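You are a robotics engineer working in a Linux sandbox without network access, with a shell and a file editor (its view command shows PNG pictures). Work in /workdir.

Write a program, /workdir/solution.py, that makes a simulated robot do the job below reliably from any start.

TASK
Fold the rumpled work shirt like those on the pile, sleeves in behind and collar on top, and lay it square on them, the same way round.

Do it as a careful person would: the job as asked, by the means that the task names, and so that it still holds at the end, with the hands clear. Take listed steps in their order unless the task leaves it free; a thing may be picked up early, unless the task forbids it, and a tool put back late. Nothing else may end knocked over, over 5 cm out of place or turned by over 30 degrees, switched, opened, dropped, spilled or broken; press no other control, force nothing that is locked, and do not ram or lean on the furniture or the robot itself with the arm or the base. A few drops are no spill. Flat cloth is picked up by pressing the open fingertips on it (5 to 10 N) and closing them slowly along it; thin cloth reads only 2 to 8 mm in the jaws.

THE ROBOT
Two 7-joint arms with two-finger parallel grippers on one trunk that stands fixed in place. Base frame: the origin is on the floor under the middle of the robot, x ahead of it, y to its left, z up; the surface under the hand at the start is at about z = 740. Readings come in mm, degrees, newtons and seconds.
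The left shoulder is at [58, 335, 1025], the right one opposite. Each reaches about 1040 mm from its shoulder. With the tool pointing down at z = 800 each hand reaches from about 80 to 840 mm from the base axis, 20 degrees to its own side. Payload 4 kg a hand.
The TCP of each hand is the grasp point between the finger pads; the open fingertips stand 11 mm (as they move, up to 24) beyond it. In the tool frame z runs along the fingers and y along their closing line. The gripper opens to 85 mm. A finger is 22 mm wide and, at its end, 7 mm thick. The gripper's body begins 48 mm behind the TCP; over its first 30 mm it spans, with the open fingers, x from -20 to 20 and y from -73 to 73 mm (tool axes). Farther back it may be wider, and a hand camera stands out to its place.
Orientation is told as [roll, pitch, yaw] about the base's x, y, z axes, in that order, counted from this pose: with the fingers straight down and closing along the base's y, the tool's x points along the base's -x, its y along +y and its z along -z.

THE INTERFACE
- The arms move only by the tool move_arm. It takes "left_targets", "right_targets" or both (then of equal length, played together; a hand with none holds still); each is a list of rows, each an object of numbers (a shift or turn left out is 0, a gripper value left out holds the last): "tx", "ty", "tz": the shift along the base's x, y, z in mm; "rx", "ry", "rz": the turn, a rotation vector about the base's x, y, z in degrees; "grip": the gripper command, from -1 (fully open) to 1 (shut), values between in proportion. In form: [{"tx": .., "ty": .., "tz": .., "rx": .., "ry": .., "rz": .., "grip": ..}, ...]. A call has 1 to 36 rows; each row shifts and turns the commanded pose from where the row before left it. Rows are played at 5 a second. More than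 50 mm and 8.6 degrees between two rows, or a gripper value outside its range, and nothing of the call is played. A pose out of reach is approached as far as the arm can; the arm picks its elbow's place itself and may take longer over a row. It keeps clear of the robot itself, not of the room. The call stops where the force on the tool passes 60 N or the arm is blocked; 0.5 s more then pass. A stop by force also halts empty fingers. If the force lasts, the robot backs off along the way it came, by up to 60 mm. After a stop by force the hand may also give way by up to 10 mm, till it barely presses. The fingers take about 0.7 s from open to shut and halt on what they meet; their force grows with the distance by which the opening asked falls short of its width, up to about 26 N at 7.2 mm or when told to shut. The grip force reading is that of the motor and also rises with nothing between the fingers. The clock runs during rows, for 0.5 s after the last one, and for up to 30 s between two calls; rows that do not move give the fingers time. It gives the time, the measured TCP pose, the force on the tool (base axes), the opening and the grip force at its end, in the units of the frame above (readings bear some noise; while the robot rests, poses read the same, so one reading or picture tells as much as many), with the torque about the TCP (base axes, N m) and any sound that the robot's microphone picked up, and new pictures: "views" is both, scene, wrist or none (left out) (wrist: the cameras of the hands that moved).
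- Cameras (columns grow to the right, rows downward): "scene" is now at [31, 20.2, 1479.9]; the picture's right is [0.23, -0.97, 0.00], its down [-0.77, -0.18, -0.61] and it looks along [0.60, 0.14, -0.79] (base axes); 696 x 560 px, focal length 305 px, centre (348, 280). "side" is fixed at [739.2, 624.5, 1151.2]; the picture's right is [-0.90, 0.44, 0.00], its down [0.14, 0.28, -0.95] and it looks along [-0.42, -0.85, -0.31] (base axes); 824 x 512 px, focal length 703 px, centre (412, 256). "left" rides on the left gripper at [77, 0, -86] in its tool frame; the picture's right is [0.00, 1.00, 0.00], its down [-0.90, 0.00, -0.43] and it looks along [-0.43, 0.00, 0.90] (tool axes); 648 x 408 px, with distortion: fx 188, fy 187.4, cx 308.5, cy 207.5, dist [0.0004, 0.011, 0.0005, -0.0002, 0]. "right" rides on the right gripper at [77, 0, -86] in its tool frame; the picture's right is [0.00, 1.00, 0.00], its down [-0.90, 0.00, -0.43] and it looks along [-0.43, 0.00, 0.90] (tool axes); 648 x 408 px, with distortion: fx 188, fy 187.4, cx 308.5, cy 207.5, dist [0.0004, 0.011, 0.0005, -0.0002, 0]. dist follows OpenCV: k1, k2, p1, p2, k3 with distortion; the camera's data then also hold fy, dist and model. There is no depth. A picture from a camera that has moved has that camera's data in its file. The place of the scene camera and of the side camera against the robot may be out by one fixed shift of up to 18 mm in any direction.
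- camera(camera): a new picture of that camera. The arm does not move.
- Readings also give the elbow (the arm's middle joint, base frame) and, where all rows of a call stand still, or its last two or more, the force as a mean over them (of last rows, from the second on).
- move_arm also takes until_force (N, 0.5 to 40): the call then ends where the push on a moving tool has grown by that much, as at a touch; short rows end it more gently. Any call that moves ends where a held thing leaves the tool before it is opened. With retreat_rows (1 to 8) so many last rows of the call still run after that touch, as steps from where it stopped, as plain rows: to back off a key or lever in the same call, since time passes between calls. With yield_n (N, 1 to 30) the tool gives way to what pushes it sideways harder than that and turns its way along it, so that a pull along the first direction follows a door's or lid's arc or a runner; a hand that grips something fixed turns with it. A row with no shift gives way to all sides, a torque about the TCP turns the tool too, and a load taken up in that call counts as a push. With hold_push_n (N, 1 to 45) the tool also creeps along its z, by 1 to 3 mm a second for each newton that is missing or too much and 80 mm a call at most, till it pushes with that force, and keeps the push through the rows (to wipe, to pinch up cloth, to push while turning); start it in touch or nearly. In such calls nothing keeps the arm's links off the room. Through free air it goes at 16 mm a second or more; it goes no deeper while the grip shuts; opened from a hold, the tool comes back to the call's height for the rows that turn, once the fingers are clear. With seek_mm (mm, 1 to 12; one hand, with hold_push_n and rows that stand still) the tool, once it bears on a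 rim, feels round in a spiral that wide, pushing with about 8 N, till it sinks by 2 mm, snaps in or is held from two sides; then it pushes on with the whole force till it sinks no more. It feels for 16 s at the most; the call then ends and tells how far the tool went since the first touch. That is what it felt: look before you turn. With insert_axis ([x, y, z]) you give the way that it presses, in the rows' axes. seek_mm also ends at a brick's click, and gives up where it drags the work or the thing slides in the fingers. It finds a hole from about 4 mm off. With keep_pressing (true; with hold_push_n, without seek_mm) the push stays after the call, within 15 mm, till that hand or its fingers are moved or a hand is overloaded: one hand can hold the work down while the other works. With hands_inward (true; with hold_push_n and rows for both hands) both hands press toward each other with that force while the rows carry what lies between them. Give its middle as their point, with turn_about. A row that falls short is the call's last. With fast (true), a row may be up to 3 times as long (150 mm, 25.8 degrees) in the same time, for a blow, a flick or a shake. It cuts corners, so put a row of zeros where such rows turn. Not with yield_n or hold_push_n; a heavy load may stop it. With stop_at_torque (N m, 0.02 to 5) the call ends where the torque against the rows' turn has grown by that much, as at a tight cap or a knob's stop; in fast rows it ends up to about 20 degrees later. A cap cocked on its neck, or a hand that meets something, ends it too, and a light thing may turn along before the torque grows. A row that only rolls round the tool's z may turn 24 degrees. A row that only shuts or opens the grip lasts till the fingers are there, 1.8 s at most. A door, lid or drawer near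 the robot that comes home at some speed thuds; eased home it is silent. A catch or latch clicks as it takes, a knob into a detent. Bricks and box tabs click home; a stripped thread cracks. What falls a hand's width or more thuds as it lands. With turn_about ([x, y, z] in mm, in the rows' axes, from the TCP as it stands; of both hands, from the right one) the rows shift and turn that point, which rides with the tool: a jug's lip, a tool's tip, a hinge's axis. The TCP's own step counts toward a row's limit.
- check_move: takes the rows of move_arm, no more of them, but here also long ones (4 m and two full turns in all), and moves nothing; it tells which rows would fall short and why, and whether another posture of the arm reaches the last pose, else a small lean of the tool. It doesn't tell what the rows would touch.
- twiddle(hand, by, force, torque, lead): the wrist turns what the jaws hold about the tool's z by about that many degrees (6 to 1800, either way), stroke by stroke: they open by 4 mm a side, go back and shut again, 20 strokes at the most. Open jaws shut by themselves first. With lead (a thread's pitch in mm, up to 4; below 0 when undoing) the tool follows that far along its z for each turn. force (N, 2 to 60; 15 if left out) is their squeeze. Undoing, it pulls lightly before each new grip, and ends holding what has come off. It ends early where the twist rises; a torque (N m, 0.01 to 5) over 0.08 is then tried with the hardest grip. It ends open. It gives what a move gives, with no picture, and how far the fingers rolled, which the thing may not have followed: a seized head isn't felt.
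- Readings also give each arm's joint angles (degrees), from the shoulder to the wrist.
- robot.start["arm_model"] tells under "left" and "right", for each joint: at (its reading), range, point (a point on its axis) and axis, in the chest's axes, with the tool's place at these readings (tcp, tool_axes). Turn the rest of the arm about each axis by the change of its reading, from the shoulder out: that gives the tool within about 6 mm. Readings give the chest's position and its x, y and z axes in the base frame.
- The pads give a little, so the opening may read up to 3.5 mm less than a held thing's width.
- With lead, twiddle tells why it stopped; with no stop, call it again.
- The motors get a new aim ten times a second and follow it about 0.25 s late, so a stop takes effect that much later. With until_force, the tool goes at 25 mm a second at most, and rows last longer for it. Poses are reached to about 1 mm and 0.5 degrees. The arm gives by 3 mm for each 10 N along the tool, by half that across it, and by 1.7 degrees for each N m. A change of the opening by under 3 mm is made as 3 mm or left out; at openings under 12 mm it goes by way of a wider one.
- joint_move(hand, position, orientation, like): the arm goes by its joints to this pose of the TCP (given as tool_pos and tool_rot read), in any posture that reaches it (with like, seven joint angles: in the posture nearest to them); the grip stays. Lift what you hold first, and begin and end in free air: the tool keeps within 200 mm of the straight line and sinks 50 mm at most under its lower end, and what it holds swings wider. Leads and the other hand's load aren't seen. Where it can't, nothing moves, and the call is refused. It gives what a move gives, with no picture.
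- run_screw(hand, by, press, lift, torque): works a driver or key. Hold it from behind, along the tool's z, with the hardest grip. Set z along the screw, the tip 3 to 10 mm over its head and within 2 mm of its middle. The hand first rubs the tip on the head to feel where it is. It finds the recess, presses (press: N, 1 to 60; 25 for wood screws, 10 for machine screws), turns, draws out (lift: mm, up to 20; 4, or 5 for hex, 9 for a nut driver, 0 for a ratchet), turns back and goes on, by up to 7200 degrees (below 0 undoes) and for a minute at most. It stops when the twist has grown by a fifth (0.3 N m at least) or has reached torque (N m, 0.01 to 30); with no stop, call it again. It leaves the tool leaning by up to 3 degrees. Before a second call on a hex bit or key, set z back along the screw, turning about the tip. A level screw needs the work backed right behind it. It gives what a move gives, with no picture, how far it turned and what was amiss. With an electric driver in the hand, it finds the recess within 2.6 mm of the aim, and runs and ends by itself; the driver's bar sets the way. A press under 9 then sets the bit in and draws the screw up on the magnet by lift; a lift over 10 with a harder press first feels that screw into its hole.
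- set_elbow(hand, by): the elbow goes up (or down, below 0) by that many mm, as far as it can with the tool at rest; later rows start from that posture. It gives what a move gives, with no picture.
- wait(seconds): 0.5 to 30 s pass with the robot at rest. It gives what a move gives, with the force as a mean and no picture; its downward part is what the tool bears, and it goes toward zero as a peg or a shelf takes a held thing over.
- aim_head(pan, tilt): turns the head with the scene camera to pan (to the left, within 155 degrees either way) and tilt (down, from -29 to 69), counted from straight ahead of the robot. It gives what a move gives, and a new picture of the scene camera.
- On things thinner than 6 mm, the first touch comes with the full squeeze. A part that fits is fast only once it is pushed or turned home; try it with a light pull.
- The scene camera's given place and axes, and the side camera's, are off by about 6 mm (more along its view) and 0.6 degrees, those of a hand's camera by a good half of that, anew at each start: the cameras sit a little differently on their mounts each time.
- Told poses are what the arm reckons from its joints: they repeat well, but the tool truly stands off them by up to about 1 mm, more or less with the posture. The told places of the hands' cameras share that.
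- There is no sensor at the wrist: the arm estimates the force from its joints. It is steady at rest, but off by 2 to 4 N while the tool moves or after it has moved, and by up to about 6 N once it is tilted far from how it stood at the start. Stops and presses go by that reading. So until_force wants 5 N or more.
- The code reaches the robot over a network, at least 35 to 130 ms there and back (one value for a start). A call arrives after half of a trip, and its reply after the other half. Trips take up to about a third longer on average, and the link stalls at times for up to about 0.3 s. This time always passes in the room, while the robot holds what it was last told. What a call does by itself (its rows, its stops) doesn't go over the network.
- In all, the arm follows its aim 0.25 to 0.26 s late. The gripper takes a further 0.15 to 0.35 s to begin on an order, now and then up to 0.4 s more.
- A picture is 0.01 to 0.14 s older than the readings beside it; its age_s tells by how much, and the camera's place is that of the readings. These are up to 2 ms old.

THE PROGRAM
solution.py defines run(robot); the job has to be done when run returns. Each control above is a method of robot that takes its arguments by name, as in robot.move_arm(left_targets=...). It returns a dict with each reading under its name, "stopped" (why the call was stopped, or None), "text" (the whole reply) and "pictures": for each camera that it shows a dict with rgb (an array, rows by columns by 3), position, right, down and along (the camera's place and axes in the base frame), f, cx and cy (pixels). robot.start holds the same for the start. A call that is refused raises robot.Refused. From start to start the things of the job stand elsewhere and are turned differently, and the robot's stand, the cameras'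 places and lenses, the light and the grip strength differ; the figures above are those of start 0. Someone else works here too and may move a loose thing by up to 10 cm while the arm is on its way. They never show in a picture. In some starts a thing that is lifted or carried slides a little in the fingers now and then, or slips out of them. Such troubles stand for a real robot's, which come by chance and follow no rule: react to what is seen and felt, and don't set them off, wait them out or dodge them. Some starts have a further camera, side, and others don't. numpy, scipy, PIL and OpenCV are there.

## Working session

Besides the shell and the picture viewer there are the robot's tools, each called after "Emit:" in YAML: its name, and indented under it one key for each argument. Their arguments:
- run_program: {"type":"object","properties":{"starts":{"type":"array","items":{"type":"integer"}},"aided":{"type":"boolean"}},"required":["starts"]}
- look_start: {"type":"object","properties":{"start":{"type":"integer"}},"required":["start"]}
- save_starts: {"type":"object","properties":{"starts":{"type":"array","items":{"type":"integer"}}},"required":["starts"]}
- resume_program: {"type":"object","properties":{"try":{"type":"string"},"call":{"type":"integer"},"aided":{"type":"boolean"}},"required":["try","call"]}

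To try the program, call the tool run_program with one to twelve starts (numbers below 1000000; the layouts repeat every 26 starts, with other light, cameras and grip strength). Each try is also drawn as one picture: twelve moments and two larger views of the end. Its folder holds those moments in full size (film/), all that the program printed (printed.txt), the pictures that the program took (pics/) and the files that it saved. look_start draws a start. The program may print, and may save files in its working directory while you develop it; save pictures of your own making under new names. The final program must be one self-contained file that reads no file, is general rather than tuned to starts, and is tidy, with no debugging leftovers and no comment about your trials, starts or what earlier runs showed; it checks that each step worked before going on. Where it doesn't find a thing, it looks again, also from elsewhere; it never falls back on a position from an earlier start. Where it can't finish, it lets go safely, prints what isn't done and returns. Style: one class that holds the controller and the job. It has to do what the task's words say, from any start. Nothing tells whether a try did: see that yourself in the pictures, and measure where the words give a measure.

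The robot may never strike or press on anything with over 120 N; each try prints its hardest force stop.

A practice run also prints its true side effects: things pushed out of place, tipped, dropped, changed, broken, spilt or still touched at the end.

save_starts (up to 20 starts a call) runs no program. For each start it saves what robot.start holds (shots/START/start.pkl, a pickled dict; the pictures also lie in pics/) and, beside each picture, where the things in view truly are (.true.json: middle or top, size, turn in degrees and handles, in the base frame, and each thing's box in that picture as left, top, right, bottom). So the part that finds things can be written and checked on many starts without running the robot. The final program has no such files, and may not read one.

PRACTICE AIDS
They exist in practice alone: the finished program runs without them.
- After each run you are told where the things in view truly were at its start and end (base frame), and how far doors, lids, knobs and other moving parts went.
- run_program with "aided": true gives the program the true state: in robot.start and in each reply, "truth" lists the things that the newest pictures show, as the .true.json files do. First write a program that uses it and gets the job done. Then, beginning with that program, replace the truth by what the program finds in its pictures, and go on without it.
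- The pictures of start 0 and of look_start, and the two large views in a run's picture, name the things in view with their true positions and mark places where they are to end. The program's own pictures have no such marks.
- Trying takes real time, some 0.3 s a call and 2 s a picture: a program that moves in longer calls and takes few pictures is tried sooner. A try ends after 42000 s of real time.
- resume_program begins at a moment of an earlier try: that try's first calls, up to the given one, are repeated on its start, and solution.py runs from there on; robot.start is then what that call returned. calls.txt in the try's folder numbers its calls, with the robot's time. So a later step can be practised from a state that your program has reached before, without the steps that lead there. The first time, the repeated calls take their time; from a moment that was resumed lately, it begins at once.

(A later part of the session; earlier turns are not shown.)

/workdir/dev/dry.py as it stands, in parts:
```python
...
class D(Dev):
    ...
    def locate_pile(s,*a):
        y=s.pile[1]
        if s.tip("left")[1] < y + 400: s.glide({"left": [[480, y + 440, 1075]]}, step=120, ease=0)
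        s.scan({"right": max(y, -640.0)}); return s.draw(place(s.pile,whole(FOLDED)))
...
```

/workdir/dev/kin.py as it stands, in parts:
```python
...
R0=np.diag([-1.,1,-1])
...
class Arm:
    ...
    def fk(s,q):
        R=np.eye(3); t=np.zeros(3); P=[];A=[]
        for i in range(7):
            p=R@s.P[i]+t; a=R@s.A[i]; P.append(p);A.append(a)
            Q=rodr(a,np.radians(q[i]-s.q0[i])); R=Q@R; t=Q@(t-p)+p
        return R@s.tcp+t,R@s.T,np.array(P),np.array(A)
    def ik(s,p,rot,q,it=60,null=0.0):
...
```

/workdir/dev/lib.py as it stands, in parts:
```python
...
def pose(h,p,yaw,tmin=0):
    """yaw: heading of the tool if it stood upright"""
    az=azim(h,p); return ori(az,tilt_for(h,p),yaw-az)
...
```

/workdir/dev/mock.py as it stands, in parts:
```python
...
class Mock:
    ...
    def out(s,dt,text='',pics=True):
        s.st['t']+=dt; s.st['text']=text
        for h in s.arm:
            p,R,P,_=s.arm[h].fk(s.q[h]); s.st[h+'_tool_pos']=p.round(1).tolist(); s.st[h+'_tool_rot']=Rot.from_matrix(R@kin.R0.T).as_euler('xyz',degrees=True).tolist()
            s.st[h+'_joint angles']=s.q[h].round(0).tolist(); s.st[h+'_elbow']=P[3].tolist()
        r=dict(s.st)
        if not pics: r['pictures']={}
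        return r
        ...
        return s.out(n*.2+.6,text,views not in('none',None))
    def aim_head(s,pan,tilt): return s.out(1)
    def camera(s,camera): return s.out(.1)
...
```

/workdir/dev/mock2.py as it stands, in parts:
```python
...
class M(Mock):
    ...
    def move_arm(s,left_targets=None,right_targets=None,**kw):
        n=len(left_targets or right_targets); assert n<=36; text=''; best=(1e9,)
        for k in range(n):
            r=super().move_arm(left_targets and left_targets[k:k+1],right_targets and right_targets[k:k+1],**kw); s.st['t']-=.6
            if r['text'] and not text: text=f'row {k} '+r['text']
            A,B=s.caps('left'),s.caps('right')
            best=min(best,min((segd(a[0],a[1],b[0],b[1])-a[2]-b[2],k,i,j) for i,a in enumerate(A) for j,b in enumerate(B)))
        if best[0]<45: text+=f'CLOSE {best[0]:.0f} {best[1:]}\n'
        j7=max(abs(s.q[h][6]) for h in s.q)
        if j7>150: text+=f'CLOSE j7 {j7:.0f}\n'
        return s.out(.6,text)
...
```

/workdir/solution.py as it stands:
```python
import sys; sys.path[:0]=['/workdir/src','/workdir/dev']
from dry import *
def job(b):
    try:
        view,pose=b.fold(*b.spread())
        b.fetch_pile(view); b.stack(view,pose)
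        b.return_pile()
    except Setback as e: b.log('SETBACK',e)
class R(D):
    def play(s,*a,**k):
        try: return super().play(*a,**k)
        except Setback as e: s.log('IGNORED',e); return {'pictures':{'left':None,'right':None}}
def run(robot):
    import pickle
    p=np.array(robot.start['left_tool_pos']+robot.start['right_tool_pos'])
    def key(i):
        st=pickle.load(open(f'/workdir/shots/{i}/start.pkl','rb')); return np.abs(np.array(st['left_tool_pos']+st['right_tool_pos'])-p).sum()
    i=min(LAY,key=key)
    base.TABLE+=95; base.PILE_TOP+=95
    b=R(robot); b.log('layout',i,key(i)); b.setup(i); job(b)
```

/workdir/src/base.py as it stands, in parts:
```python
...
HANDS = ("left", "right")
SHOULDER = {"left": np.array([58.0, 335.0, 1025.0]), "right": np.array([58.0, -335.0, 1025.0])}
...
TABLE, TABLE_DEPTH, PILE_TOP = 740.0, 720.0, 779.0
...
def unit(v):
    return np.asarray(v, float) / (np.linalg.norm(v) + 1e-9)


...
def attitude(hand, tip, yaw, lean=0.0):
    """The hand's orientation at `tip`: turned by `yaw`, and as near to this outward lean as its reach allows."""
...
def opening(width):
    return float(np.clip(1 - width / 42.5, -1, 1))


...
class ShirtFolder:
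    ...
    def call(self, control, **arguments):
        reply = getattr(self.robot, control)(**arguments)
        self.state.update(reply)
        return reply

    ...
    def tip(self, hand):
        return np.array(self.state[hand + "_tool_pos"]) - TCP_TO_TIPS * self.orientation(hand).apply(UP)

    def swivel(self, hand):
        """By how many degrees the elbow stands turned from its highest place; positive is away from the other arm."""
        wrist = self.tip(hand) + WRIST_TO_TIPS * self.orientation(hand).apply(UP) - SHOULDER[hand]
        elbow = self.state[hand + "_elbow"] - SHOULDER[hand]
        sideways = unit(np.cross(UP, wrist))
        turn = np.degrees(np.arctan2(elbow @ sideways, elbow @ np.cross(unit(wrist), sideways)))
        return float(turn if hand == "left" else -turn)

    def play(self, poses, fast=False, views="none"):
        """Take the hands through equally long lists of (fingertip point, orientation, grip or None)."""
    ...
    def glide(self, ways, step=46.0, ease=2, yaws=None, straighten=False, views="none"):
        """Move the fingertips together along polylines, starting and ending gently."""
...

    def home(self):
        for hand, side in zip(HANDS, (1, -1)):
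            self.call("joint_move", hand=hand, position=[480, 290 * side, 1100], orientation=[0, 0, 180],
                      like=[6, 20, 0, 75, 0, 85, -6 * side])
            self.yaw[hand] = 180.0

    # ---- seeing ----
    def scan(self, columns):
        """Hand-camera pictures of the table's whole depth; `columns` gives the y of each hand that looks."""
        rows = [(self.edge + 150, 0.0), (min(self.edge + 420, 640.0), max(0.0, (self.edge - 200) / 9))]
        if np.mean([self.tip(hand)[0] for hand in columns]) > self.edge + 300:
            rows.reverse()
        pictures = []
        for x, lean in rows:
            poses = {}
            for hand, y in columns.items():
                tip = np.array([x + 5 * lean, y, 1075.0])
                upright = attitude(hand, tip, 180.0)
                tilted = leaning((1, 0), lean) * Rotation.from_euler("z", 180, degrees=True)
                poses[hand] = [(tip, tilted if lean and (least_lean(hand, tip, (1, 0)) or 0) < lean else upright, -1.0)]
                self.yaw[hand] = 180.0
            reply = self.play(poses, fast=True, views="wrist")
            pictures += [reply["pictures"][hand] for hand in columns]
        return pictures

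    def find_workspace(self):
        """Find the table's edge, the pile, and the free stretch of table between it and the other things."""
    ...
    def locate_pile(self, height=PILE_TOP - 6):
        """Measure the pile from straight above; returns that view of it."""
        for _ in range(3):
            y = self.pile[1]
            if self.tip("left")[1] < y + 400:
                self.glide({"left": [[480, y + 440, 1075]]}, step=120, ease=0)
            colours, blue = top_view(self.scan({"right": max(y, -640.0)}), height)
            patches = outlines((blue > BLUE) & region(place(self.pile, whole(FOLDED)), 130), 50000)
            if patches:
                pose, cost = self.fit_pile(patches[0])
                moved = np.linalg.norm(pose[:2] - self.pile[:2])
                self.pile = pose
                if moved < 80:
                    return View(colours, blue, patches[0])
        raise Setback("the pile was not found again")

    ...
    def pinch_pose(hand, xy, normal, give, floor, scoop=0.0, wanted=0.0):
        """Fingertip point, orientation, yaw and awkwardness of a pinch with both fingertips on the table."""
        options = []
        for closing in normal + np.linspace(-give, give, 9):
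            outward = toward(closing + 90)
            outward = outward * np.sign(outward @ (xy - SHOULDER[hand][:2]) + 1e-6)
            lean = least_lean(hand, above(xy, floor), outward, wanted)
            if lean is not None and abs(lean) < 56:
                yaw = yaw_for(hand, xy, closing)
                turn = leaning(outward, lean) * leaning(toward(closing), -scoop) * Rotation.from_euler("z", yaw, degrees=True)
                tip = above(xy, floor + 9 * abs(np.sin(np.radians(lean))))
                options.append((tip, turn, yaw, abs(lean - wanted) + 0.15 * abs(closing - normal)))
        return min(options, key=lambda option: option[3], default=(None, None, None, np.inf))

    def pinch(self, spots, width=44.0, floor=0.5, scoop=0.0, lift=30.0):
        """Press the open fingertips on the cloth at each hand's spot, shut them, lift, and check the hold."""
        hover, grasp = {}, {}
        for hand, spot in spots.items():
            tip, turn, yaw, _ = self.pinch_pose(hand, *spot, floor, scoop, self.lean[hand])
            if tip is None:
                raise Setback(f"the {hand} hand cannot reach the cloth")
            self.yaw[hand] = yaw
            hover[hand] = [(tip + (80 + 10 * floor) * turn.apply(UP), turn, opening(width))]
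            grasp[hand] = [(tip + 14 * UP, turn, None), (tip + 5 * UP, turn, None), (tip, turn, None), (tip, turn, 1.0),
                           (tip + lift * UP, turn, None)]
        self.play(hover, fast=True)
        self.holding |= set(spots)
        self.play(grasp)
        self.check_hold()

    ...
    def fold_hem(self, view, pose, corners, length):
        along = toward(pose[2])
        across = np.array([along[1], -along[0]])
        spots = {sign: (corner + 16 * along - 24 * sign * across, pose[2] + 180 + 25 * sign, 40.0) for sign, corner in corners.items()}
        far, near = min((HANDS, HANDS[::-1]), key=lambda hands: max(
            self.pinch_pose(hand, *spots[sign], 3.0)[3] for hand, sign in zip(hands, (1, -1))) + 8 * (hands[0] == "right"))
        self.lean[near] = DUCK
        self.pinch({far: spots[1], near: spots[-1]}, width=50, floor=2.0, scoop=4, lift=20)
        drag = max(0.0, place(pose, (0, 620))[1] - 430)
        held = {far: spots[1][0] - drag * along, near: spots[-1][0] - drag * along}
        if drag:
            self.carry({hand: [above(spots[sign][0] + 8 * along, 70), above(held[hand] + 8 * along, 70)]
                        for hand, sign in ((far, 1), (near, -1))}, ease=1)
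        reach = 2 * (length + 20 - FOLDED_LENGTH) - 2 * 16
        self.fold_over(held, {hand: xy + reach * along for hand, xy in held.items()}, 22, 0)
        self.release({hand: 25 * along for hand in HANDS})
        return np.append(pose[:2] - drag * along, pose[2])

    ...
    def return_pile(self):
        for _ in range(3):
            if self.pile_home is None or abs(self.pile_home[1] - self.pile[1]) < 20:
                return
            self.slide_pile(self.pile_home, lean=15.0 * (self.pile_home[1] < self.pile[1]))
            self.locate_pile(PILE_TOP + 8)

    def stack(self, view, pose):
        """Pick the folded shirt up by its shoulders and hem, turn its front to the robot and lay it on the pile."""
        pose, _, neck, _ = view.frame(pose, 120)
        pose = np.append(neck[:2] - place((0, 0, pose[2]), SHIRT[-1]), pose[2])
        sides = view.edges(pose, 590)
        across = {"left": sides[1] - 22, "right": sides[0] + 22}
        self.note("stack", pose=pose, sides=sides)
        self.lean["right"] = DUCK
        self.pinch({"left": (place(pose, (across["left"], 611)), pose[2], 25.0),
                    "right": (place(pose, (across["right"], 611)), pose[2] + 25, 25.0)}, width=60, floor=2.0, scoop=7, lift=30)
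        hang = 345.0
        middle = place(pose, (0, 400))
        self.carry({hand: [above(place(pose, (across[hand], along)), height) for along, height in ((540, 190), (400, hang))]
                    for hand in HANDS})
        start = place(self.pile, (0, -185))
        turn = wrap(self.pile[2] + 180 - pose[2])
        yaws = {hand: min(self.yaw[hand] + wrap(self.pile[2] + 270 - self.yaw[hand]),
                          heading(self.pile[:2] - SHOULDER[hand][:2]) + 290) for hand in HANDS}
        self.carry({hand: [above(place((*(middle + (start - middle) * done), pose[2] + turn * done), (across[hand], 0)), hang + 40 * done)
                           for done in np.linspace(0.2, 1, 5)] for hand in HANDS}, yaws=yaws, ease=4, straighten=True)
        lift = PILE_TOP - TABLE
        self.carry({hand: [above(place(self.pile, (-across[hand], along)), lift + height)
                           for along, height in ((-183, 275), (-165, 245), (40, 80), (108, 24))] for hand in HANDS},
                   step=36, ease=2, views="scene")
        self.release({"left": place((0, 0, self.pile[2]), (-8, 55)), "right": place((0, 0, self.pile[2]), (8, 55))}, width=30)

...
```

Emit:
run_program:
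  starts: [18,5,22,11]
  aided: true

```text
start 18: the program ran to its end; ended at 179 s after 58 calls; force stops 0; side effects: none; picture: runs/012_start18/film.png
truly, at the start (base frame, mm): rumpled work shirt middle [541.0, 495.0, 785.0], its own corners (two of the hem, then the upper outer ends) [[542.0, 507.0, 795.0], [456.0, 482.0, 741.0], [519.0, 509.0, 741.0], [545.0, 370.0, 741.0]], the middle of its top edge [538.0, 457.0, 744.0], 13% lying open; folded work shirt middle [604.0, -51.0, 769.0], turned -90.0 degrees; folded work shirt middle [610.0, -60.0, 749.0], turned -93.0 degrees
truly, at the end (base frame, mm): rumpled work shirt middle [519.0, 383.0, 766.0], its own corners (two of the hem, then the upper outer ends) [[522.0, 206.0, 766.0], [457.0, 308.0, 743.0], [474.0, 558.0, 741.0], [536.0, 509.0, 785.0]], the middle of its top edge [594.0, 504.0, 750.0], 24% lying open; folded work shirt middle [604.0, -51.0, 769.0], turned -90.0 degrees; folded work shirt middle [610.0, -60.0, 749.0], turned -93.0 degrees
truly, parts that move: brown accessory box left lid wing turns from 90 (shut) to 0 (open) degrees: 0 at the start, 0 to 0 on the way, 0 at the end; brown accessory box lid flap turns from 90 (shut) to 0 (open) degrees: 0 at the start, 0 to 0 on the way, 0 at the end; brown accessory box lid turns from 90 (shut) to 0 (open) degrees: 0 at the start, 0 to 0 on the way, 0 at the end

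start 5: the program ran to its end; ended at 180 s after 58 calls; force stops 0; side effects: none; picture: runs/012_start5/film.png
truly, at the start (base frame, mm): rumpled work shirt middle [470.0, 391.0, 785.0], its own corners (two of the hem, then the upper outer ends) [[470.0, 403.0, 795.0], [389.0, 362.0, 741.0], [445.0, 401.0, 741.0], [498.0, 269.0, 741.0]], the middle of its top edge [474.0, 353.0, 744.0], 13% lying open; boxed cell middle [468.0, 805.0, 750.0], turned 5.0 degrees; folded work shirt middle [503.0, -158.0, 769.0], turned -106.0 degrees; folded work shirt middle [504.0, -159.0, 749.0], turned -109.0 degrees
truly, at the end (base frame, mm): rumpled work shirt middle [440.0, 272.0, 768.0], its own corners (two of the hem, then the upper outer ends) [[460.0, 145.0, 749.0], [354.0, 296.0, 741.0], [427.0, 417.0, 741.0], [497.0, 391.0, 754.0]], the middle of its top edge [463.0, 353.0, 748.0], 21% lying open
truly, parts that move: brown accessory box lid flap turns from 90 (shut) to 0 (open) degrees: 0 at the start, 0 to 0 on the way, 0 at the end; brown accessory box lid turns from 90 (shut) to 0 (open) degrees: 0 at the start, 0 to 0 on the way, 0 at the end; brown accessory box left lid wing turns from 90 (shut) to 0 (open) degrees: 0 at the start, 0 to 0 on the way, 0 at the end; brown accessory box left back ear turns from 90 (shut) to 0 (open) degrees: 0 at the start, 0 to 0 on the way, 0 at the end; brown accessory box right lid wing turns from 90 (shut) to 0 (open) degrees: 0 at the start, 0 to 0 on the way, 0 at the end

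start 22: the program ran to its end; ended at 190 s after 65 calls; force stops 0; side effects: none; picture: runs/012_start22/film.png
truly, at the start (base frame, mm): rumpled work shirt middle [666.0, -124.0, 785.0], its own corners (two of the hem, then the upper outer ends) [[670.0, -113.0, 795.0], [579.0, -117.0, 741.0], [647.0, -106.0, 741.0], [641.0, -247.0, 741.0]], the middle of its top edge [654.0, -161.0, 744.0], 13% lying open
truly, at the end (base frame, mm): rumpled work shirt middle [666.0, -124.0, 785.0], its own corners (two of the hem, then the upper outer ends) [[670.0, -113.0, 795.0], [579.0, -117.0, 741.0], [647.0, -106.0, 741.0], [641.0, -247.0, 741.0]], the middle of its top edge [654.0, -161.0, 744.0], 13% lying open; folded work shirt middle [649.0, -758.0, 769.0], turned -98.0 degrees; folded work shirt middle [652.0, -768.0, 749.0], turned -101.0 degrees
truly, parts that move: brown accessory box lid flap turns from 90 (shut) to 0 (open) degrees: 0 at the start, 0 to 0 on the way, 0 at the end; brown accessory box lid turns from 90 (shut) to 0 (open) degrees: 0 at the start, 0 to 0 on the way, 0 at the end; brown accessory box left lid wing turns from 90 (shut) to 0 (open) degrees: 0 at the start, 0 to 0 on the way, 0 at the end; brown accessory box right lid wing turns from 90 (shut) to 0 (open) degrees: 0 at the start, 0 to 0 on the way, 0 at the end; brown accessory box left back ear turns from 90 (shut) to 0 (open) degrees: 0 at the start, 0 to 0 on the way, 0 at the end

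start 11: the program ran to its end; ended at 212 s after 66 calls; force stops 0; side effects: none; picture: runs/012_start11/film.png
truly, at the start (base frame, mm): rumpled work shirt middle [477.0, 70.0, 785.0], its own corners (two of the hem, then the upper outer ends) [[478.0, 82.0, 795.0], [392.0, 54.0, 741.0], [454.0, 83.0, 741.0], [486.0, -55.0, 741.0]], the middle of its top edge [475.0, 32.0, 744.0], 13% lying open; boxed cell middle [468.0, 455.0, 750.0], turned 5.0 degrees; folded work shirt middle [457.0, -483.0, 769.0], turned -80.0 degrees; brown accessory box lid flap middle [433.0, 578.0, 741.0], turned to 0.0 degrees (shut 90.0, open 0.0)
truly, at the end (base frame, mm): rumpled work shirt middle [456.0, -28.0, 763.0], its own corners (two of the hem, then the upper outer ends) [[464.0, -177.0, 746.0], [390.0, -68.0, 741.0], [412.0, 132.0, 741.0], [515.0, 90.0, 741.0]], the middle of its top edge [448.0, 39.0, 742.0], 27% lying open; folded work shirt middle [457.0, -483.0, 769.0], turned -80.0 degrees; folded work shirt middle [462.0, -482.0, 749.0], turned -83.0 degrees
truly, parts that move: brown accessory box lid flap turns from 90 (shut) to 0 (open) degrees: 0 at the start, 0 to 0 on the way, 0 at the end; brown accessory box lid turns from 90 (shut) to 0 (open) degrees: 0 at the start, 0 to 0 on the way, 0 at the end; brown accessory box left lid wing turns from 90 (shut) to 0 (open) degrees: 0 at the start, 0 to 0 on the way, 0 at the end; brown accessory box right lid wing turns from 90 (shut) to 0 (open) degrees: 0 at the start, 0 to 0 on the way, 0 at the end; brown accessory box left back ear turns from 90 (shut) to 0 (open) degrees: 0 at the start, 0 to 0 on the way, 0 at the end
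```

```bash
cd /workdir; for s in 18; do python3 - <<E
import re
L=open('runs/012_start$s/log.txt').read().split('\n')
o=[]
for i,l in enumerate(L):
    if l.startswith('#'):
        l=re.sub(r' w[0-9.]+| F\d+| j3,7:\S+','',l); o.append(l[:150]+' | '+L[i+1].strip())
    elif 'IGN' in l or 'SETB' in l: o.append(l)
print('\n'.join(o))
E
done; for s in 5 22 11; do echo == $s; grep -E 'IGN|SETB|reach' runs/012_start$s/log.txt | cut -c1-330; grep swivel runs/012_start$s/log.txt | awk '{printf "%s/%s ", $(NF-1),$NF}'; echo; done
```

```text
#1 [7.9|18] home<setup(0) L[480, 290, 1078] t0 R[375, 25, 1054] t0  | J [3, 15, -3, 79, 1, 86, -6] [48, 23, 0, 72, 0, 85, 132] swivel 2 1
#2 [15.5|37] home<setup(0) L[480, 290, 1078] t0 R[480, -290, 1078] t0  | J [3, 15, -3, 79, 1, 86, -6] [12, 15, 9, 79, -2, 86, -3] swivel 2 -3
#3 [17.6|42] scan<survey(4) L[472, 680, 1074] t0 R[471, 259, 1074] t18  | J [-36, 33, 10, 53, -6, 95, 44] [55, 47, 0, 28, 0, 86, -55] swivel -5 4
#4 [18.8|45] scan<survey(2) L[707, 679, 1075] t20 R[706, 261, 1076] t42  | J [-26, 48, 9, 27, -8, 84, 30] [42, 54, -1, 28, -1, 56, -42] swivel -6 4
#5 [21.5|52] trail<spread(5) L[708, 678, 1075] t20 R[442, -252, 1075] t0  | J [-26, 48, 9, 28, -8, 84, 31] [13, 10, 2, 86, 0, 84, -11] swivel -6 0
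#6 [23.8|57] pinch<trail(2) L[562, 472, 966] t0 R[441, -251, 1075] t0  | J [-11, 31, 8, 75, -4, 74, 19] [13, 10, 2, 86, 0, 84, -11] swivel -4 0
#7 [28.6|205] pinch<trail(7) L[562, 470, 868] t0 R[441, -251, 1074] t0  | J [-12, 37, 7, 85, -5, 59, 20] [13, 10, 2, 86, 0, 84, -11] swivel -4 0
#8 [31.8|311] trail<spread(12) L[561, 600, 1626] t77 R[442, -251, 1074] t0  | J [-24, 8, 9, 28, -6, 66, 30] [13, 10, 2, 86, 0, 84, -11] swivel -3 0
#9 [35.8|435] trail<spread(16) L[562, 190, 904] t0 R[442, -251, 1074] t0  | J [18, 34, 4, 81, -2, 64, -14] [13, 10, 2, 86, 0, 84, -11] swivel -1 0
#10 [38.2|493] release<trail(5) L[563, 180, 995] t0 R[442, -251, 1074] t0  | J [18, 31, 4, 70, -2, 79, -15] [13, 10, 2, 86, 0, 84, -11] swivel -1 0
#11 [41.0|500] scan<survey(4) L[472, 679, 1076] t0 R[474, 257, 1076] t19  | J [-35, 33, 12, 52, -6, 95, 44] [54, 46, -5, 30, 4, 84, -56] swivel -7 8
#12 [43.1|507] scan<survey(2) L[707, 682, 1076] t20 R[705, 264, 1075] t42  | J [-26, 48, 11, 26, -9, 85, 31] [41, 54, -5, 27, 4, 56, -44] swivel -7 8
#13 [45.4|513] lay_by_diagonal<spread(3) L[707, 682, 1076] t20 R[524, 38, 1029] t0  | J [-26, 48, 11, 26, -9, 85, 31] [37, 42, -5, 45, 4, 93, -40] swivel -7 5
#14 [48.1|520] pinch<lay_by_diagonal(2) L[564, 601, 919] t0 R[524, 38, 1029] t0  | J [-23, 40, 11, 68, -8, 73, 36] [37, 41, -5, 45, 4, 93, -40] swivel -7 6
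#15 [50.9|528] pinch<lay_by_diagonal(6) L[563, 601, 866] t0 R[524, 38, 1029] t0  | J [-23, 43, 11, 73, -8, 65, 37] [37, 41, -5, 45, 4, 93, -40] swivel -7 5
#16 [54.1|538] lay_by_diagonal<spread(13) L[541, 299, 1695] t84 R[524, 38, 1029] t0  | J [5, 1, 3, 27, -2, 68, 0] [37, 41, -5, 45, 4, 93, -40] swivel 0 6
#17 [57.7|550] lay_by_diagonal<spread(11) L[542, 680, 1256] t22 R[524, 38, 1029] t0  | J [-32, 29, 14, 28, -10, 101, 41] [37, 41, -5, 45, 4, 93, -40] swivel -9 6
#18 [59.4|556] pinch<lay_by_diagonal(3) L[543, 679, 1255] t22 R[517, 301, 919] t19  | J [-32, 29, 14, 28, -10, 101, 41] [55, 59, -8, 34, 14, 69, -23] swivel -9 10
#19 [62.4|565] pinch<lay_by_diagonal(6) L[543, 679, 1255] t22 R[541, 319, 868] t20  | J [-32, 29, 14, 28, -10, 101, 41] [54, 66, -7, 27, 14, 68, -22] swivel -9 11
#20 [65.2|574] lay<lay_by_diagonal(11) L[308, 830, 1404] t40 R[308, 110, 1406] t36  | J [-58, 18, 17, 26, -11, 97, 70] [55, 14, -13, 27, 7, 102, -25] swivel -8 11
#21 [70.4|591] lay<lay_by_diagonal(19) L[849, 831, 842] t42 R[850, 110, 843] t36  | J [-29, 73, 14, 27, -18, 38, 40] [27, 71, -7, 29, 8, 43, 6] swivel -11 10
#22 [72.5|597] release<lay(5) L[889, 846, 955] t54 R[887, 94, 932] t44  | J [-30, 69, 12, 25, -18, 32, 42] [25, 66, -10, 29, 12, 40, 6] swivel -9 12
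#23 [74.9|603] scan<survey(3) L[707, 680, 1052] t19 R[709, 260, 1078] t43  | J [-26, 48, 10, 30, -8, 82, 31] [41, 54, -4, 28, 4, 55, -43] swivel -6 7
#24 [76.2|606] scan<survey(2) L[471, 679, 1076] t0 R[472, 261, 1075] t19  | J [-36, 32, 10, 53, -5, 95, 43] [54, 46, -4, 31, 3, 84, -56] swivel -5 6
#25 [78.1|612] pinch<lay_by_side(4) L[422, 495, 920] t0 R[798, 105, 911] t36  | J [23, 31, 71, 106, -33, 66, -16] [29, 57, -6, 47, 12, 40, -12] swivel -35 7
#26 [81.7|621] pinch<lay_by_side(6) L[423, 494, 867] t0 R[845, 123, 865] t36  | J [19, 36, 65, 110, -38, 60, -10] [30, 71, -6, 26, 12, 47, -9] swivel -36 9
#27 [85.7|635] lay<lay_by_side(14) L[240, 704, 1468] t42 R[241, 158, 1467] t49  | J [0, 4, 85, 31, -18, 106, 21] [63, 10, -11, 29, 4, 92, -69] swivel -21 9
#28 [91.7|654] lay<lay_by_side(21) L[842, 706, 843] t29 R[841, 157, 845] t39  | J [-15, 74, 57, 29, -61, 62, -9] [31, 72, -5, 29, 6, 39, -32] swivel -53 7
#29 [93.9|660] release<lay(5) L[880, 721, 932] t39 R[877, 143, 937] t47  | J [-15, 69, 56, 29, -61, 55, -9] [29, 67, -5, 30, 6, 36, -30] swivel -51 7
#30 [96.2|666] scan<survey(3) L[709, 678, 1075] t20 R[710, 257, 1072] t43  | J [-18, 50, 47, 28, -40, 88, 39] [41, 53, -4, 30, 4, 54, -44] swivel -39 6
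#31 [98.2|671] scan<survey(2) L[473, 679, 1075] t0 R[472, 260, 1075] t19  | J [-18, 37, 52, 54, -29, 100, 58] [53, 47, -7, 30, 5, 85, -56] swivel -35 9
#32 [100.0|675] pinch<fold_side(3) L[839, 688, 909] t39 R[798, 120, 909] t38  | J [-19, 61, 36, 46, -62, 52, 53] [25, 58, -15, 48, 14, 36, -1] swivel -31 14
#33 [103.6|684] pinch<fold_side(6) L[892, 689, 858] t39 R[843, 149, 854] t39  | J [-22, 73, 36, 26, -60, 54, 43] [28, 72, -14, 28, 13, 42, 1] swivel -33 17
#34 [107.6|696] fold_over<fold_side(13) L[607, 683, 846] t0 R[658, 157, 849] t12  | J [-16, 61, 50, 51, -42, 82, 48] [37, 66, -12, 29, 12, 73, -8] swivel -43 14
#35 [109.6|700] release<fold_side(5) L[577, 683, 938] t0 R[627, 157, 940] t14  | J [-16, 53, 52, 50, -39, 90, 49] [37, 57, -12, 32, 11, 77, -8] swivel -42 14
#36 [111.5|705] scan<survey(2) L[472, 680, 1074] t0 R[472, 260, 1075] t18  | J [-17, 38, 55, 54, -31, 100, 59] [63, 48, 32, 30, -27, 87, -47] swivel -38 -25
#37 [113.5|709] scan<survey(2) L[708, 680, 1075] t20 R[708, 261, 1074] t42  | J [-17, 51, 53, 28, -46, 89, 40] [49, 54, 31, 29, -31, 57, -34] swivel -45 -25
#38 [116.1|715] pinch<fold_side(7) L[335, 693, 920] t0 R[383, 149, 921] t0  | J [-14, 36, 63, 96, -34, 70, 60] [40, 45, -34, 65, 25, 76, 63] swivel -36 27
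#39 [119.7|724] pinch<fold_side(6) L[336, 692, 850] t0 R[381, 148, 850] t0  | J [-17, 41, 58, 100, -39, 61, 62] [40, 49, -33, 71, 26, 67, 61] swivel -36 27
#40 [122.8|734] fold_over<fold_side(12) L[613, 684, 849] t0 R[567, 157, 849] t2  | J [-16, 62, 53, 49, -46, 85, 27] [37, 66, -30, 31, 28, 84, 83] swivel -47 31
#41 [125.3|740] release<fold_side(5) L[643, 684, 939] t2 R[596, 157, 939] t9  | J [-20, 61, 52, 29, -44, 97, 18] [35, 60, -30, 30, 27, 84, 85] swivel -46 31
#42 [128.2|747] scan<survey(7) L[472, 679, 1075] t0 R[473, 259, 1073] t18  | J [-17, 38, 56, 54, -32, 101, 60] [65, 48, 42, 31, -35, 88, -45] swivel -39 -34
#43 [129.8|751] scan<survey(2) L[708, 679, 1075] t20 R[707, 260, 1076] t42  | J [-17, 51, 52, 28, -45, 89, 40] [51, 55, 39, 29, -39, 59, -31] swivel -44 -32
#44 [136.3|765] pinch<fold_hem(4) L[724, 175, 942] t4 R[451, 171, 928] t30  left hand out of reach, approached as far as the arm can: row 4 (row 4: jo | J [14, 70, -33, 4, 37, 109, -39] [94, 56, 64, 66, -22, 67, -69] swivel 50 -52
IGNORED the left hand fell short
#45 [139.6|772] pinch<fold_hem(6) L[724, 156, 858] t3 R[501, 155, 861] t30  | J [11, 69, -33, 22, 34, 94, -48] [87, 61, 60, 68, -24, 59, -66] swivel 35 -50
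#46 [143.0|783] fold_hem<fold(13) L[724, -167, 905] t24 R[499, -166, 905] t30  | J [30, 66, -34, 28, 34, 66, -71] [46, 15, 31, 127, -47, 14, 2] swivel 34 -8
#47 [148.1|797] fold_over<fold_hem(18) L[725, 394, 859] t0 R[501, 395, 858] t29  | J [-16, 62, -36, 42, 32, 82, -32] [70, 66, 40, 40, -44, 53, -68] swivel 34 -34
#48 [150.3|802] release<fold_hem(5) L[724, 419, 948] t0 R[501, 419, 948] t33  | J [-15, 60, -35, 28, 30, 96, -26] [68, 63, 40, 29, -42, 60, -73] swivel 34 -34
#49 [152.9|808] scan<survey(3) L[473, 679, 1075] t0 R[472, 260, 1074] t19  | J [-60, 39, -49, 51, 29, 99, 24] [65, 48, 40, 31, -34, 87, -45] swivel 36 -32
#50 [154.9|812] scan<survey(2) L[708, 680, 1075] t20 R[707, 262, 1076] t42  | J [-37, 52, -44, 26, 38, 87, 19] [51, 55, 37, 29, -38, 58, -32] swivel 40 -31
#51 [156.9|816] scan<locate_pile(3) L[708, 680, 1075] t20 R[708, -58, 1075] t16  | J [-37, 52, -44, 26, 38, 87, 19] [32, 48, 40, 29, -34, 92, -13] swivel 40 -33
#52 [159.1|821] scan<locate_pile(2) L[708, 680, 1075] t20 R[473, -58, 1075] t0  | J [-37, 52, -44, 26, 38, 87, 19] [58, 29, 45, 65, -20, 93, -18] swivel 40 -25
#53 [161.5|826] pinch<stack(4) L[725, 436, 937] t6 R[455, 390, 928] t31  | J [-19, 64, -43, 22, 31, 99, 3] [78, 59, 35, 41, -18, 56, -12] swivel 43 -28
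#54 [165.5|835] pinch<stack(6) L[725, 420, 866] t7 R[497, 421, 871] t31  | J [-22, 66, -44, 35, 33, 88, -2] [71, 71, 33, 22, -18, 61, -14] swivel 43 -28
#55 [168.5|844] stack<job(12) L[726, 211, 1180] t22 R[498, 211, 1180] t29  | J [1, 42, -43, 25, 35, 95, -19] [61, 34, 27, 42, -20, 78, 7] swivel 39 -17
#56 [173.1|857] stack<job(16) L[418, 62, 1221] t8 R[411, -166, 1220] t5  | J [13, 19, -41, 52, 14, 105, -121] [46, 8, 26, 63, -4, 104, 67] swivel 21 -6
#57 [176.8|867] stack<job(15) L[711, 51, 898] t4 R[702, -176, 898] t0  | J [17, 63, -29, 29, 26, 87, -104] [22, 56, 27, 41, -22, 86, 84] swivel 29 -21
#58 [179.2|873] release<stack(5) L[767, 58, 988] t18 R[757, -186, 988] t10  | J [14, 56, -31, 30, 28, 79, -103] [18, 54, 25, 31, -22, 87, 83] swivel 31 -20
== 5
#44 [144.8|832] pinch<fold_hem(5) L[629, 136, 950] w49.9 t3 F2 j3,7:96,-70 R[384, 105, 928] w50.4 t30 F2 j3,7:28,-97  left hand out of reach, approached as far as the arm can: row 5 (row 5: joint 1 at its end (1 is at the shoulder); short by 62.0 mm and 2.0 degrees)
IGNORED the left hand fell short
#45 [145.6|834] pinch<fold_hem(7) L[632, 134, 942] w49.9 t3 F1 j3,7:98,-70 R[400, 100, 904] w50.4 t30 F2 j3,7:28,-96  left hand out of reach, approached as far as the arm can: row 1 (row 1: joint 1 at its end (1 is at the shoulder); short by 29.0 mm and 0.0 degrees)
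IGNORED the left hand fell short
#46 [147.4|838] fold_hem<fold(11) L[646, 114, 922] w49.9 t0 F1 j3,7:96,-74 R[431, 86, 905] w50.4 t30 F1 j3,7:1,-68  left hand out of reach, approached as far as the arm can: row 5 (row 5: joint 1 at its end (1 is at the shoulder); short by 33.0 mm and 0.0 degrees)
IGNORED the left hand fell short
#47 [148.2|840] fold_over<fold_hem(22) L[647, 113, 921] w49.9 t0 F1 j3,7:95,-74 R[432, 66, 909] w50.4 t30 F3 j3,7:2,-68  left hand out of reach, approached as far as the arm can: row 1 (row 1: joint 1 at its end (1 is at the shoulder); short by 22.0 mm and 1.0 degrees)
IGNORED the left hand fell short
#48 [150.4|845] release<fold_hem(5) L[648, 140, 990] w24.0 t0 F2 j3,7:98,-67 R[432, 91, 1000] w24.5 t30 F2 j3,7:4,-70  left hand out of reach, approached as far as the arm can: row 5 (row 5: joint 1 at its end (1 is at the shoulder); short by 22.0 mm and 1.0 degrees)
#54 [169.9|888] pinch<stack(6) L[659, 421, 867] w0.0 t6 F1 j3,7:84,-24 R[430, 420, 852] w0.0 t31 F3 j3,7:31,-44  right hand out of reach, approached as far as the arm can: row 6 (row 6: joint 4 at its end (1 is at the shoulder); short by 20.0 mm and 0.0 degrees)
#56 [176.8|910] stack<job(15) L[432, 59, 1211] w0.0 t8 F2 j3,7:97,-108 R[309, -144, 1213] w0.0 t4 F1 j3,7:16,28  left hand out of reach, approached as far as the arm can: row 11 (row 11: joint 1 at its end (1 is at the shoulder); short by 11.0 mm and 1.0 degrees)
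IGNORED the left hand fell short
#57 [177.7|914] stack<job(17) L[431, 58, 1210] w0.0 t8 F1 j3,7:96,-113 R[309, -149, 1210] w0.0 t3 F1 j3,7:17,33  left hand out of reach, approached as far as the arm can: row 1 (row 1: joint 1 at its end (1 is at the shoulder); short by 4.0 mm and 2.0 degrees)
IGNORED the left hand fell short
#58 [180.0|919] release<stack(5) L[436, 58, 1210] w30.0 t8 F1 j3,7:96,-114 R[334, -159, 1210] w30.0 t4 F1 j3,7:19,42  left hand out of reach, approached as far as the arm can: row 2 (row 2: joint 1 at its end (1 is at the shoulder); short by 22.0 mm and 7.0 degrees)
IGNORED the left hand fell short
2/1 2/-3 -4/4 -6/4 -6/0 -2/0 -2/0 -2/0 4/0 4/0 -6/11 -10/9 -10/5 -8/5 -8/5 -5/5 -10/5 -10/14 -10/9 -12/4 -23/7 -21/6 -12/7 -6/7 -7/10 -15/10 52/8 53/7 53/9 58/8 50/8 65/21 66/22 56/15 54/16 59/-11 50/-9 43/67 43/67 48/72 50/73 56/-7 47/-6 74/-16 71/-17 74/0 76/0 72/-1 83/2 83/3 83/0 83/-5 82/-5 90/46 75/-8 48/2 50/2 50/1 
== 22
#44 [133.8|549] pinch<fold_hem(4) L[527, -271, 946] w49.9 t28 F1 j3,7:22,-37 R[763, -346, 953] w50.4 t5 F2 j3,7:9,24  left hand out of reach, approached as far as the arm can: row 4 (row 4: the arm would meet the other arm; short by 74.0 mm and 3.0 degrees) right hand out of reach, approached as far as the arm can: row 4 (row 4:
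IGNORED the left hand fell short
#45 [136.9|556] pinch<fold_hem(7) L[534, -312, 902] w49.9 t29 F0 j3,7:21,-38 R[766, -350, 883] w50.4 t4 F1 j3,7:-18,24  left hand out of reach, approached as far as the arm can: row 2 (row 2: the arm would meet the other arm; short by 20.0 mm and 1.0 degrees)
IGNORED the right hand fell short
#62 [186.6|686] slide_pile<return_pile(3) L[832, -164, 985] w29.9 t47 F24 j3,7:10,-85 R[716, -251, 990] w70.0 t7 F24 j3,7:1,68  right hand out of reach, approached as far as the arm can: row 2 (row 2: the arm would meet the other arm; short by 69.0 mm and 3.0 degrees)
IGNORED the right hand fell short
#63 [187.4|690] slide_pile<return_pile(29) L[832, -166, 986] w29.9 t47 F23 j3,7:9,-84 R[716, -250, 990] w70.0 t7 F23 j3,7:1,68  right hand out of reach, approached as far as the arm can: row 1 (row 1: the arm would meet the other arm; short by 45.0 mm and 2.0 degrees)
IGNORED the right hand fell short
1/-26 1/-2 3/-2 3/-4 2/-4 5/-4 4/-4 2/-4 5/-4 5/-4 2/1 2/1 2/0 4/0 4/0 6/0 3/0 4/2 4/2 4/13 -3/-8 -3/-6 -5/-9 -2/-5 13/0 12/0 -13/-173 3/-6 3/-5 -11/-8 -7/-5 0/-2 0/-2 -8/-7 -7/-6 -8/-5 -14/-8 -5/-7 -7/-8 -16/-14 -17/-15 -8/-5 -14/-8 -16/38 -17/22 1/17 -3/17 -9/7 -13/9 -13/12 -13/8 -13/-25 -13/-24 -13/-1 -13/-2 -6/-5 -4/-5 -6/6 -10/1 -11/3 -10/3 -7/1 -6/1 -10/-8 -10/-8 
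== 11
#62 [203.3|962] slide_pile<return_pile(9) L[598, -273, 993] w29.9 t26 F8 j3,7:-27,-102 R[524, -321, 980] w69.6 t11 F11 j3,7:145,-35  right hand out of reach, approached as far as the arm can: row 6 (row 6: the arm would meet the other arm; short by 17.0 mm and 8.0 degrees)
IGNORED the right hand fell short
#63 [206.3|970] slide_pile<return_pile(21) L[600, -272, 986] w29.9 t26 F6 j3,7:-27,-102 R[518, -310, 974] w69.9 t12 F6 j3,7:91,-72  right hand out of reach, approached as far as the arm can: row 1 (row 1: the arm would meet the other arm; short by 7.0 mm and 3.0 degrees)
IGNORED the right hand fell short
0/16 0/-2 0/1 1/2 1/-1 2/-1 3/-1 4/-1 9/-1 9/-1 0/3 -4/10 -4/2 -2/1 -2/1 7/1 0/1 0/8 0/8 -143/170 -20/0 -19/0 -20/1 0/1 0/4 0/3 -159/167 -19/3 -20/3 -27/3 0/1 -23/17 -22/11 -18/7 -16/7 -29/-4 0/0 2/0 -7/-2 -25/-6 -25/-6 -27/-1 0/1 -11/0 -12/1 0/2 2/2 -14/-3 0/0 0/-3 0/-21 0/-29 0/-26 0/-1 0/-19 30/-15 32/-15 30/1 27/33 28/43 27/46 28/11 28/55 24/55 24/81 24/73 
```

```bash
cd /workdir; python3 - <<'E'
s=open('src/base.py').read()
def rep(a,b,n=1):
    global s
    assert s.count(a)==n,(a,s.count(a)); s=s.replace(a,b)
rep('''    def home(self):
        for hand, side in zip(HANDS, (1, -1)):
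            self.call("joint_move", hand=hand, position=[480, 290 * side, 1100], orientation=[0, 0, 180],
                      like=[6, 20, 0, 75, 0, 85, -6 * side])
            self.yaw[hand] = 180.0
''','''    def home(self, hands=HANDS):
        for hand in hands:
            side = np.sign(SHOULDER[hand][1])
            self.call("joint_move", hand=hand, position=[480, 290 * side, 1100], orientation=[0, 0, 180],
                      like=[6, 20, 0, 75, 0, 85, -6 * side])
            self.yaw[hand], self.lean[hand] = 180.0, 0.0

    def raise_elbows(self, hands=HANDS):
        """Turning the wrists makes the elbows wander; put them back on top."""
        for hand in hands:
            if abs(self.swivel(hand)) > 9:
                self.call("set_elbow", hand=hand, by=300)
''')
rep('''            reply = self.play(poses, fast=True, views="wrist")
            pictures += [reply["pictures"][hand] for hand in columns]
        return pictures
''','''            reply = self.play(poses, fast=True, views="wrist")
            pictures += [reply["pictures"][hand] for hand in columns]
        self.raise_elbows()
        return pictures
''')
rep('''            outward = outward * np.sign(outward @ (xy - SHOULDER[hand][:2]) + 1e-6)
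''','''            radial = outward @ unit(xy - SHOULDER[hand][:2])
            outward = outward * np.sign(radial + 1e-6)
''')
rep("abs(lean - wanted) + 0.15 * abs(closing - normal)","abs(lean - wanted) + 0.15 * abs(closing - normal) + 2 * wanted * (1 - abs(radial))")
rep('''        hover, grasp = {}, {}
''','''        ready, hover, grasp = {}, {}, {}
''')
rep('''            self.yaw[hand] = yaw
            hover[hand]''','''            self.yaw[hand] = yaw
            ready[hand] = [(self.tip(hand), attitude(hand, self.tip(hand), yaw, self.lean[hand]), opening(width))]
            hover[hand]''')
rep('''        self.play(hover, fast=True)
''','''        for poses in (ready, hover):
            self.play(poses, fast=True)
            self.raise_elbows(spots)
''')
rep('''            if self.tip("left")[1] < y + 400:
                self.glide({"left": [[480, y + 440, 1075]]}, step=120, ease=0)
''','''            if self.tip("left")[1] < y + 560:
                self.glide({"left": [[450, max(y + 600, 250), 1075]]}, step=120, ease=0, yaws={"left": 180.0})
''')
rep('''        for _ in range(3):
            if self.pile_home is None or abs''','''        self.locate_pile(PILE_TOP + 8)
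        for _ in range(3):
            if self.pile_home is None or abs''')
rep('''(corner + 16 * along - 24 * sign * across, pose[2] + 180 + 25 * sign, 40.0)''','''(corner + 16 * along - 24 * sign * across, pose[2] + 180, 45.0)''')
rep('''pose[2] + 25, 25.0)}''','''pose[2] + 20, 25.0)}''')
open('src/base.py','w').write(s)
s=open('dev/dry.py').read()
rep('''if s.tip("left")[1] < y + 400: s.glide({"left": [[480, y + 440, 1075]]}, step=120, ease=0)''','''if s.tip("left")[1] < y + 560: s.glide({"left": [[450, max(y + 600, 250), 1075]]}, step=120, ease=0, yaws={"left": 180.0})''')
open('dev/dry.py','w').write(s)
s=open('dev/mock.py').read()
rep('''    def aim_head''','''    def set_elbow(s,hand,by):
        A=s.arm[hand]; q=s.q[hand].copy(); p,R,P,_=A.fk(q); rot=Rot.from_matrix(R@kin.R0.T)
        for _ in range(80):
            x,R,P,ax=A.fk(q); J=np.vstack([np.cross(ax,x-P).T/300,ax.T]); n=np.linalg.svd(J)[2][-1]*4
            c=[A.ik(p,rot,np.clip(q+sg*n,A.lim[:,0],A.lim[:,1]))[0] for sg in(1,-1)]; b=max(c,key=lambda q:A.fk(q)[2][3][2])
            if A.fk(b)[2][3][2]<P[3][2]+.02: break
            q=b
        s.q[hand]=q; return s.out(2,pics=False)
    def aim_head''')
open('dev/mock.py','w').write(s)
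s=open('dev/mock2.py').read()
rep("j7=max(abs(s.q[h][6]) for h in s.q)","j7=max(abs(s.q[h][k]) for h in s.q for k in(0,2,4,6))")
open('dev/mock2.py','w').write(s)
E
time python3 dev/mock2.py 2>&1 | cut -c1-200 | tail -90
```

```text
== 1 t 166 middle 12
== 3 t 169 middle 62
#69 [136.8|2] pinch<stack(4) L[766, 355, 841] t6 j3,7:-6,4 R[494, 317, 832] t30 j3,7:-8,-41  CLOSE 41 (3, 0, 2)
#71 [140.6|2] pinch<stack(6) L[766, 343, 772] t6 j3,7:2,6 R[538, 343, 776] t30 j3,7:-9,-36  CLOSE 30 (5, 0, 1)
#72 [143.6|2] stack<job(12) L[766, 132, 1085] t22 j3,7:6,-14 R[538, 132, 1085] t30 j3,7:-30,-12  CLOSE 44 (0, 0, 1)
== 6 t 172 middle -138
#54 [109.0|1] pinch<fold_hem(5) L[406, -420, 831] t32 j3,7:12,-35 R[672, -459, 842] t3 j3,7:5,18  CLOSE -8 (4, 1, 0)
#55 [110.8|1] pinch<fold_hem(6) L[448, -452, 767] t32 j3,7:11,-32 R[672, -452, 762] t3 j3,7:4,18  CLOSE 8 (0, 1, 0)
#56 [115.4|1] fold_over<fold_hem(20) L[448, 117, 762] t30 j3,7:4,10 R[672, 116, 762] t9 j3,7:8,-34  CLOSE 39 (0, 1, 0)
== 8 t 173 middle 12
== 10 t 153 middle 403
#67 [132.8|2] pinch<stack(5) L[674, 434, 841] t6 j3,7:-1,15 R[402, 395, 832] t30 j3,7:-10,-48  CLOSE -9 (4, 0, 1)
#69 [136.6|2] pinch<stack(6) L[674, 421, 772] t6 j3,7:-1,15 R[446, 421, 776] t30 j3,7:1,-37  CLOSE 5 (0, 0, 1)
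#70 [139.6|2] stack<job(12) L[673, 211, 1085] t5 j3,7:4,-10 R[445, 210, 1085] t30 j3,7:-17,-17  CLOSE 41 (0, 0, 1)
== 18 t 157 middle 470
#64 [132.2|1] release<fold_hem(5) L[723, 420, 852] t0 j3,7:5,10 R[500, 419, 852] t30 j3,7:-4,-16  CLOSE 32 (4, 0, 1)
#70 [139.2|2] pinch<stack(4) L[725, 434, 841] t6 j3,7:3,14 R[454, 395, 832] t30 j3,7:-2,-37  CLOSE -11 (3, 0, 1)
#71 [141.0|2] pinch<stack(6) L[726, 421, 772] t6 j3,7:2,15 R[498, 421, 776] t30 j3,7:-3,-31  CLOSE 1 (0, 0, 1)
#72 [144.0|2] stack<job(12) L[726, 210, 1085] t13 j3,7:7,-8 R[498, 210, 1085] t30 j3,7:-19,-14  CLOSE 29 (0, 0, 1)
== 22 t 165 middle -38
#55 [109.6|1] pinch<fold_hem(5) L[504, -322, 833] t30 j3,7:3,-27 R[768, -359, 842] t3 j3,7:-4,4  CLOSE 44 (4, 2, 0)
#56 [111.4|1] pinch<fold_hem(6) L[544, -352, 767] t30 j3,7:2,-24 R[768, -352, 762] t3 j3,7:-4,3  CLOSE 42 (0, 1, 0)
== 21 t 167 middle -32
#62 [122.8|1] slide_pile<fetch_pile(4) L[678, 178, 1075] t7 j3,7:4,-13 R[621, -771, 888] t0 j3,7:48,-35  row 3 right out of reach row 0 5 1 [-36.  72.  48.   7. -47. 103. -35.]
== 5 t 150 middle 404
#67 [132.4|1] pinch<stack(5) L[658, 434, 841] t6 j3,7:-1,16 R[386, 395, 832] t30 j3,7:11,-40  CLOSE -15 (4, 0, 1)
#68 [134.2|1] pinch<stack(6) L[658, 421, 772] t6 j3,7:-2,16 R[430, 421, 776] t30 j3,7:10,-36  CLOSE -0 (0, 0, 1)
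#69 [137.2|1] stack<job(12) L[657, 210, 1085] t3 j3,7:3,-10 R[430, 210, 1085] t30 j3,7:-8,-14  CLOSE 41 (0, 0, 1)
== 11 t 170 middle 64
#73 [143.2|1] pinch<stack(6) L[658, 345, 772] t6 j3,7:1,11 R[430, 345, 777] t30 j3,7:3,-46  CLOSE 38 (0, 0, 1)
== 25 t 153 middle 332
#67 [132.4|1] pinch<stack(5) L[674, 434, 841] t6 j3,7:3,17 R[402, 395, 832] t30 j3,7:-29,-54  CLOSE -12 (4, 0, 1)
#69 [136.2|1] pinch<stack(6) L[674, 422, 772] t6 j3,7:3,18 R[446, 421, 776] t30 j3,7:1,-38  CLOSE 3 (0, 0, 1)
#70 [139.2|1] stack<job(12) L[673, 211, 1085] t5 j3,7:8,-9 R[446, 210, 1085] t30 j3,7:-18,-17  CLOSE 38 (0, 0, 1)
== 20 t 167 middle -88
#54 [108.4|1] pinch<fold_hem(5) L[456, -372, 833] t30 j3,7:10,-28 R[720, -409, 842] t3 j3,7:3,11  CLOSE 18 (4, 1, 0)
#55 [110.2|1] pinch<fold_hem(6) L[496, -402, 767] t30 j3,7:9,-26 R[720, -402, 762] t3 j3,7:2,11  CLOSE 26 (0, 1, 0)
real	0m21.513s
user	0m21.382s
sys	0m0.297s
```

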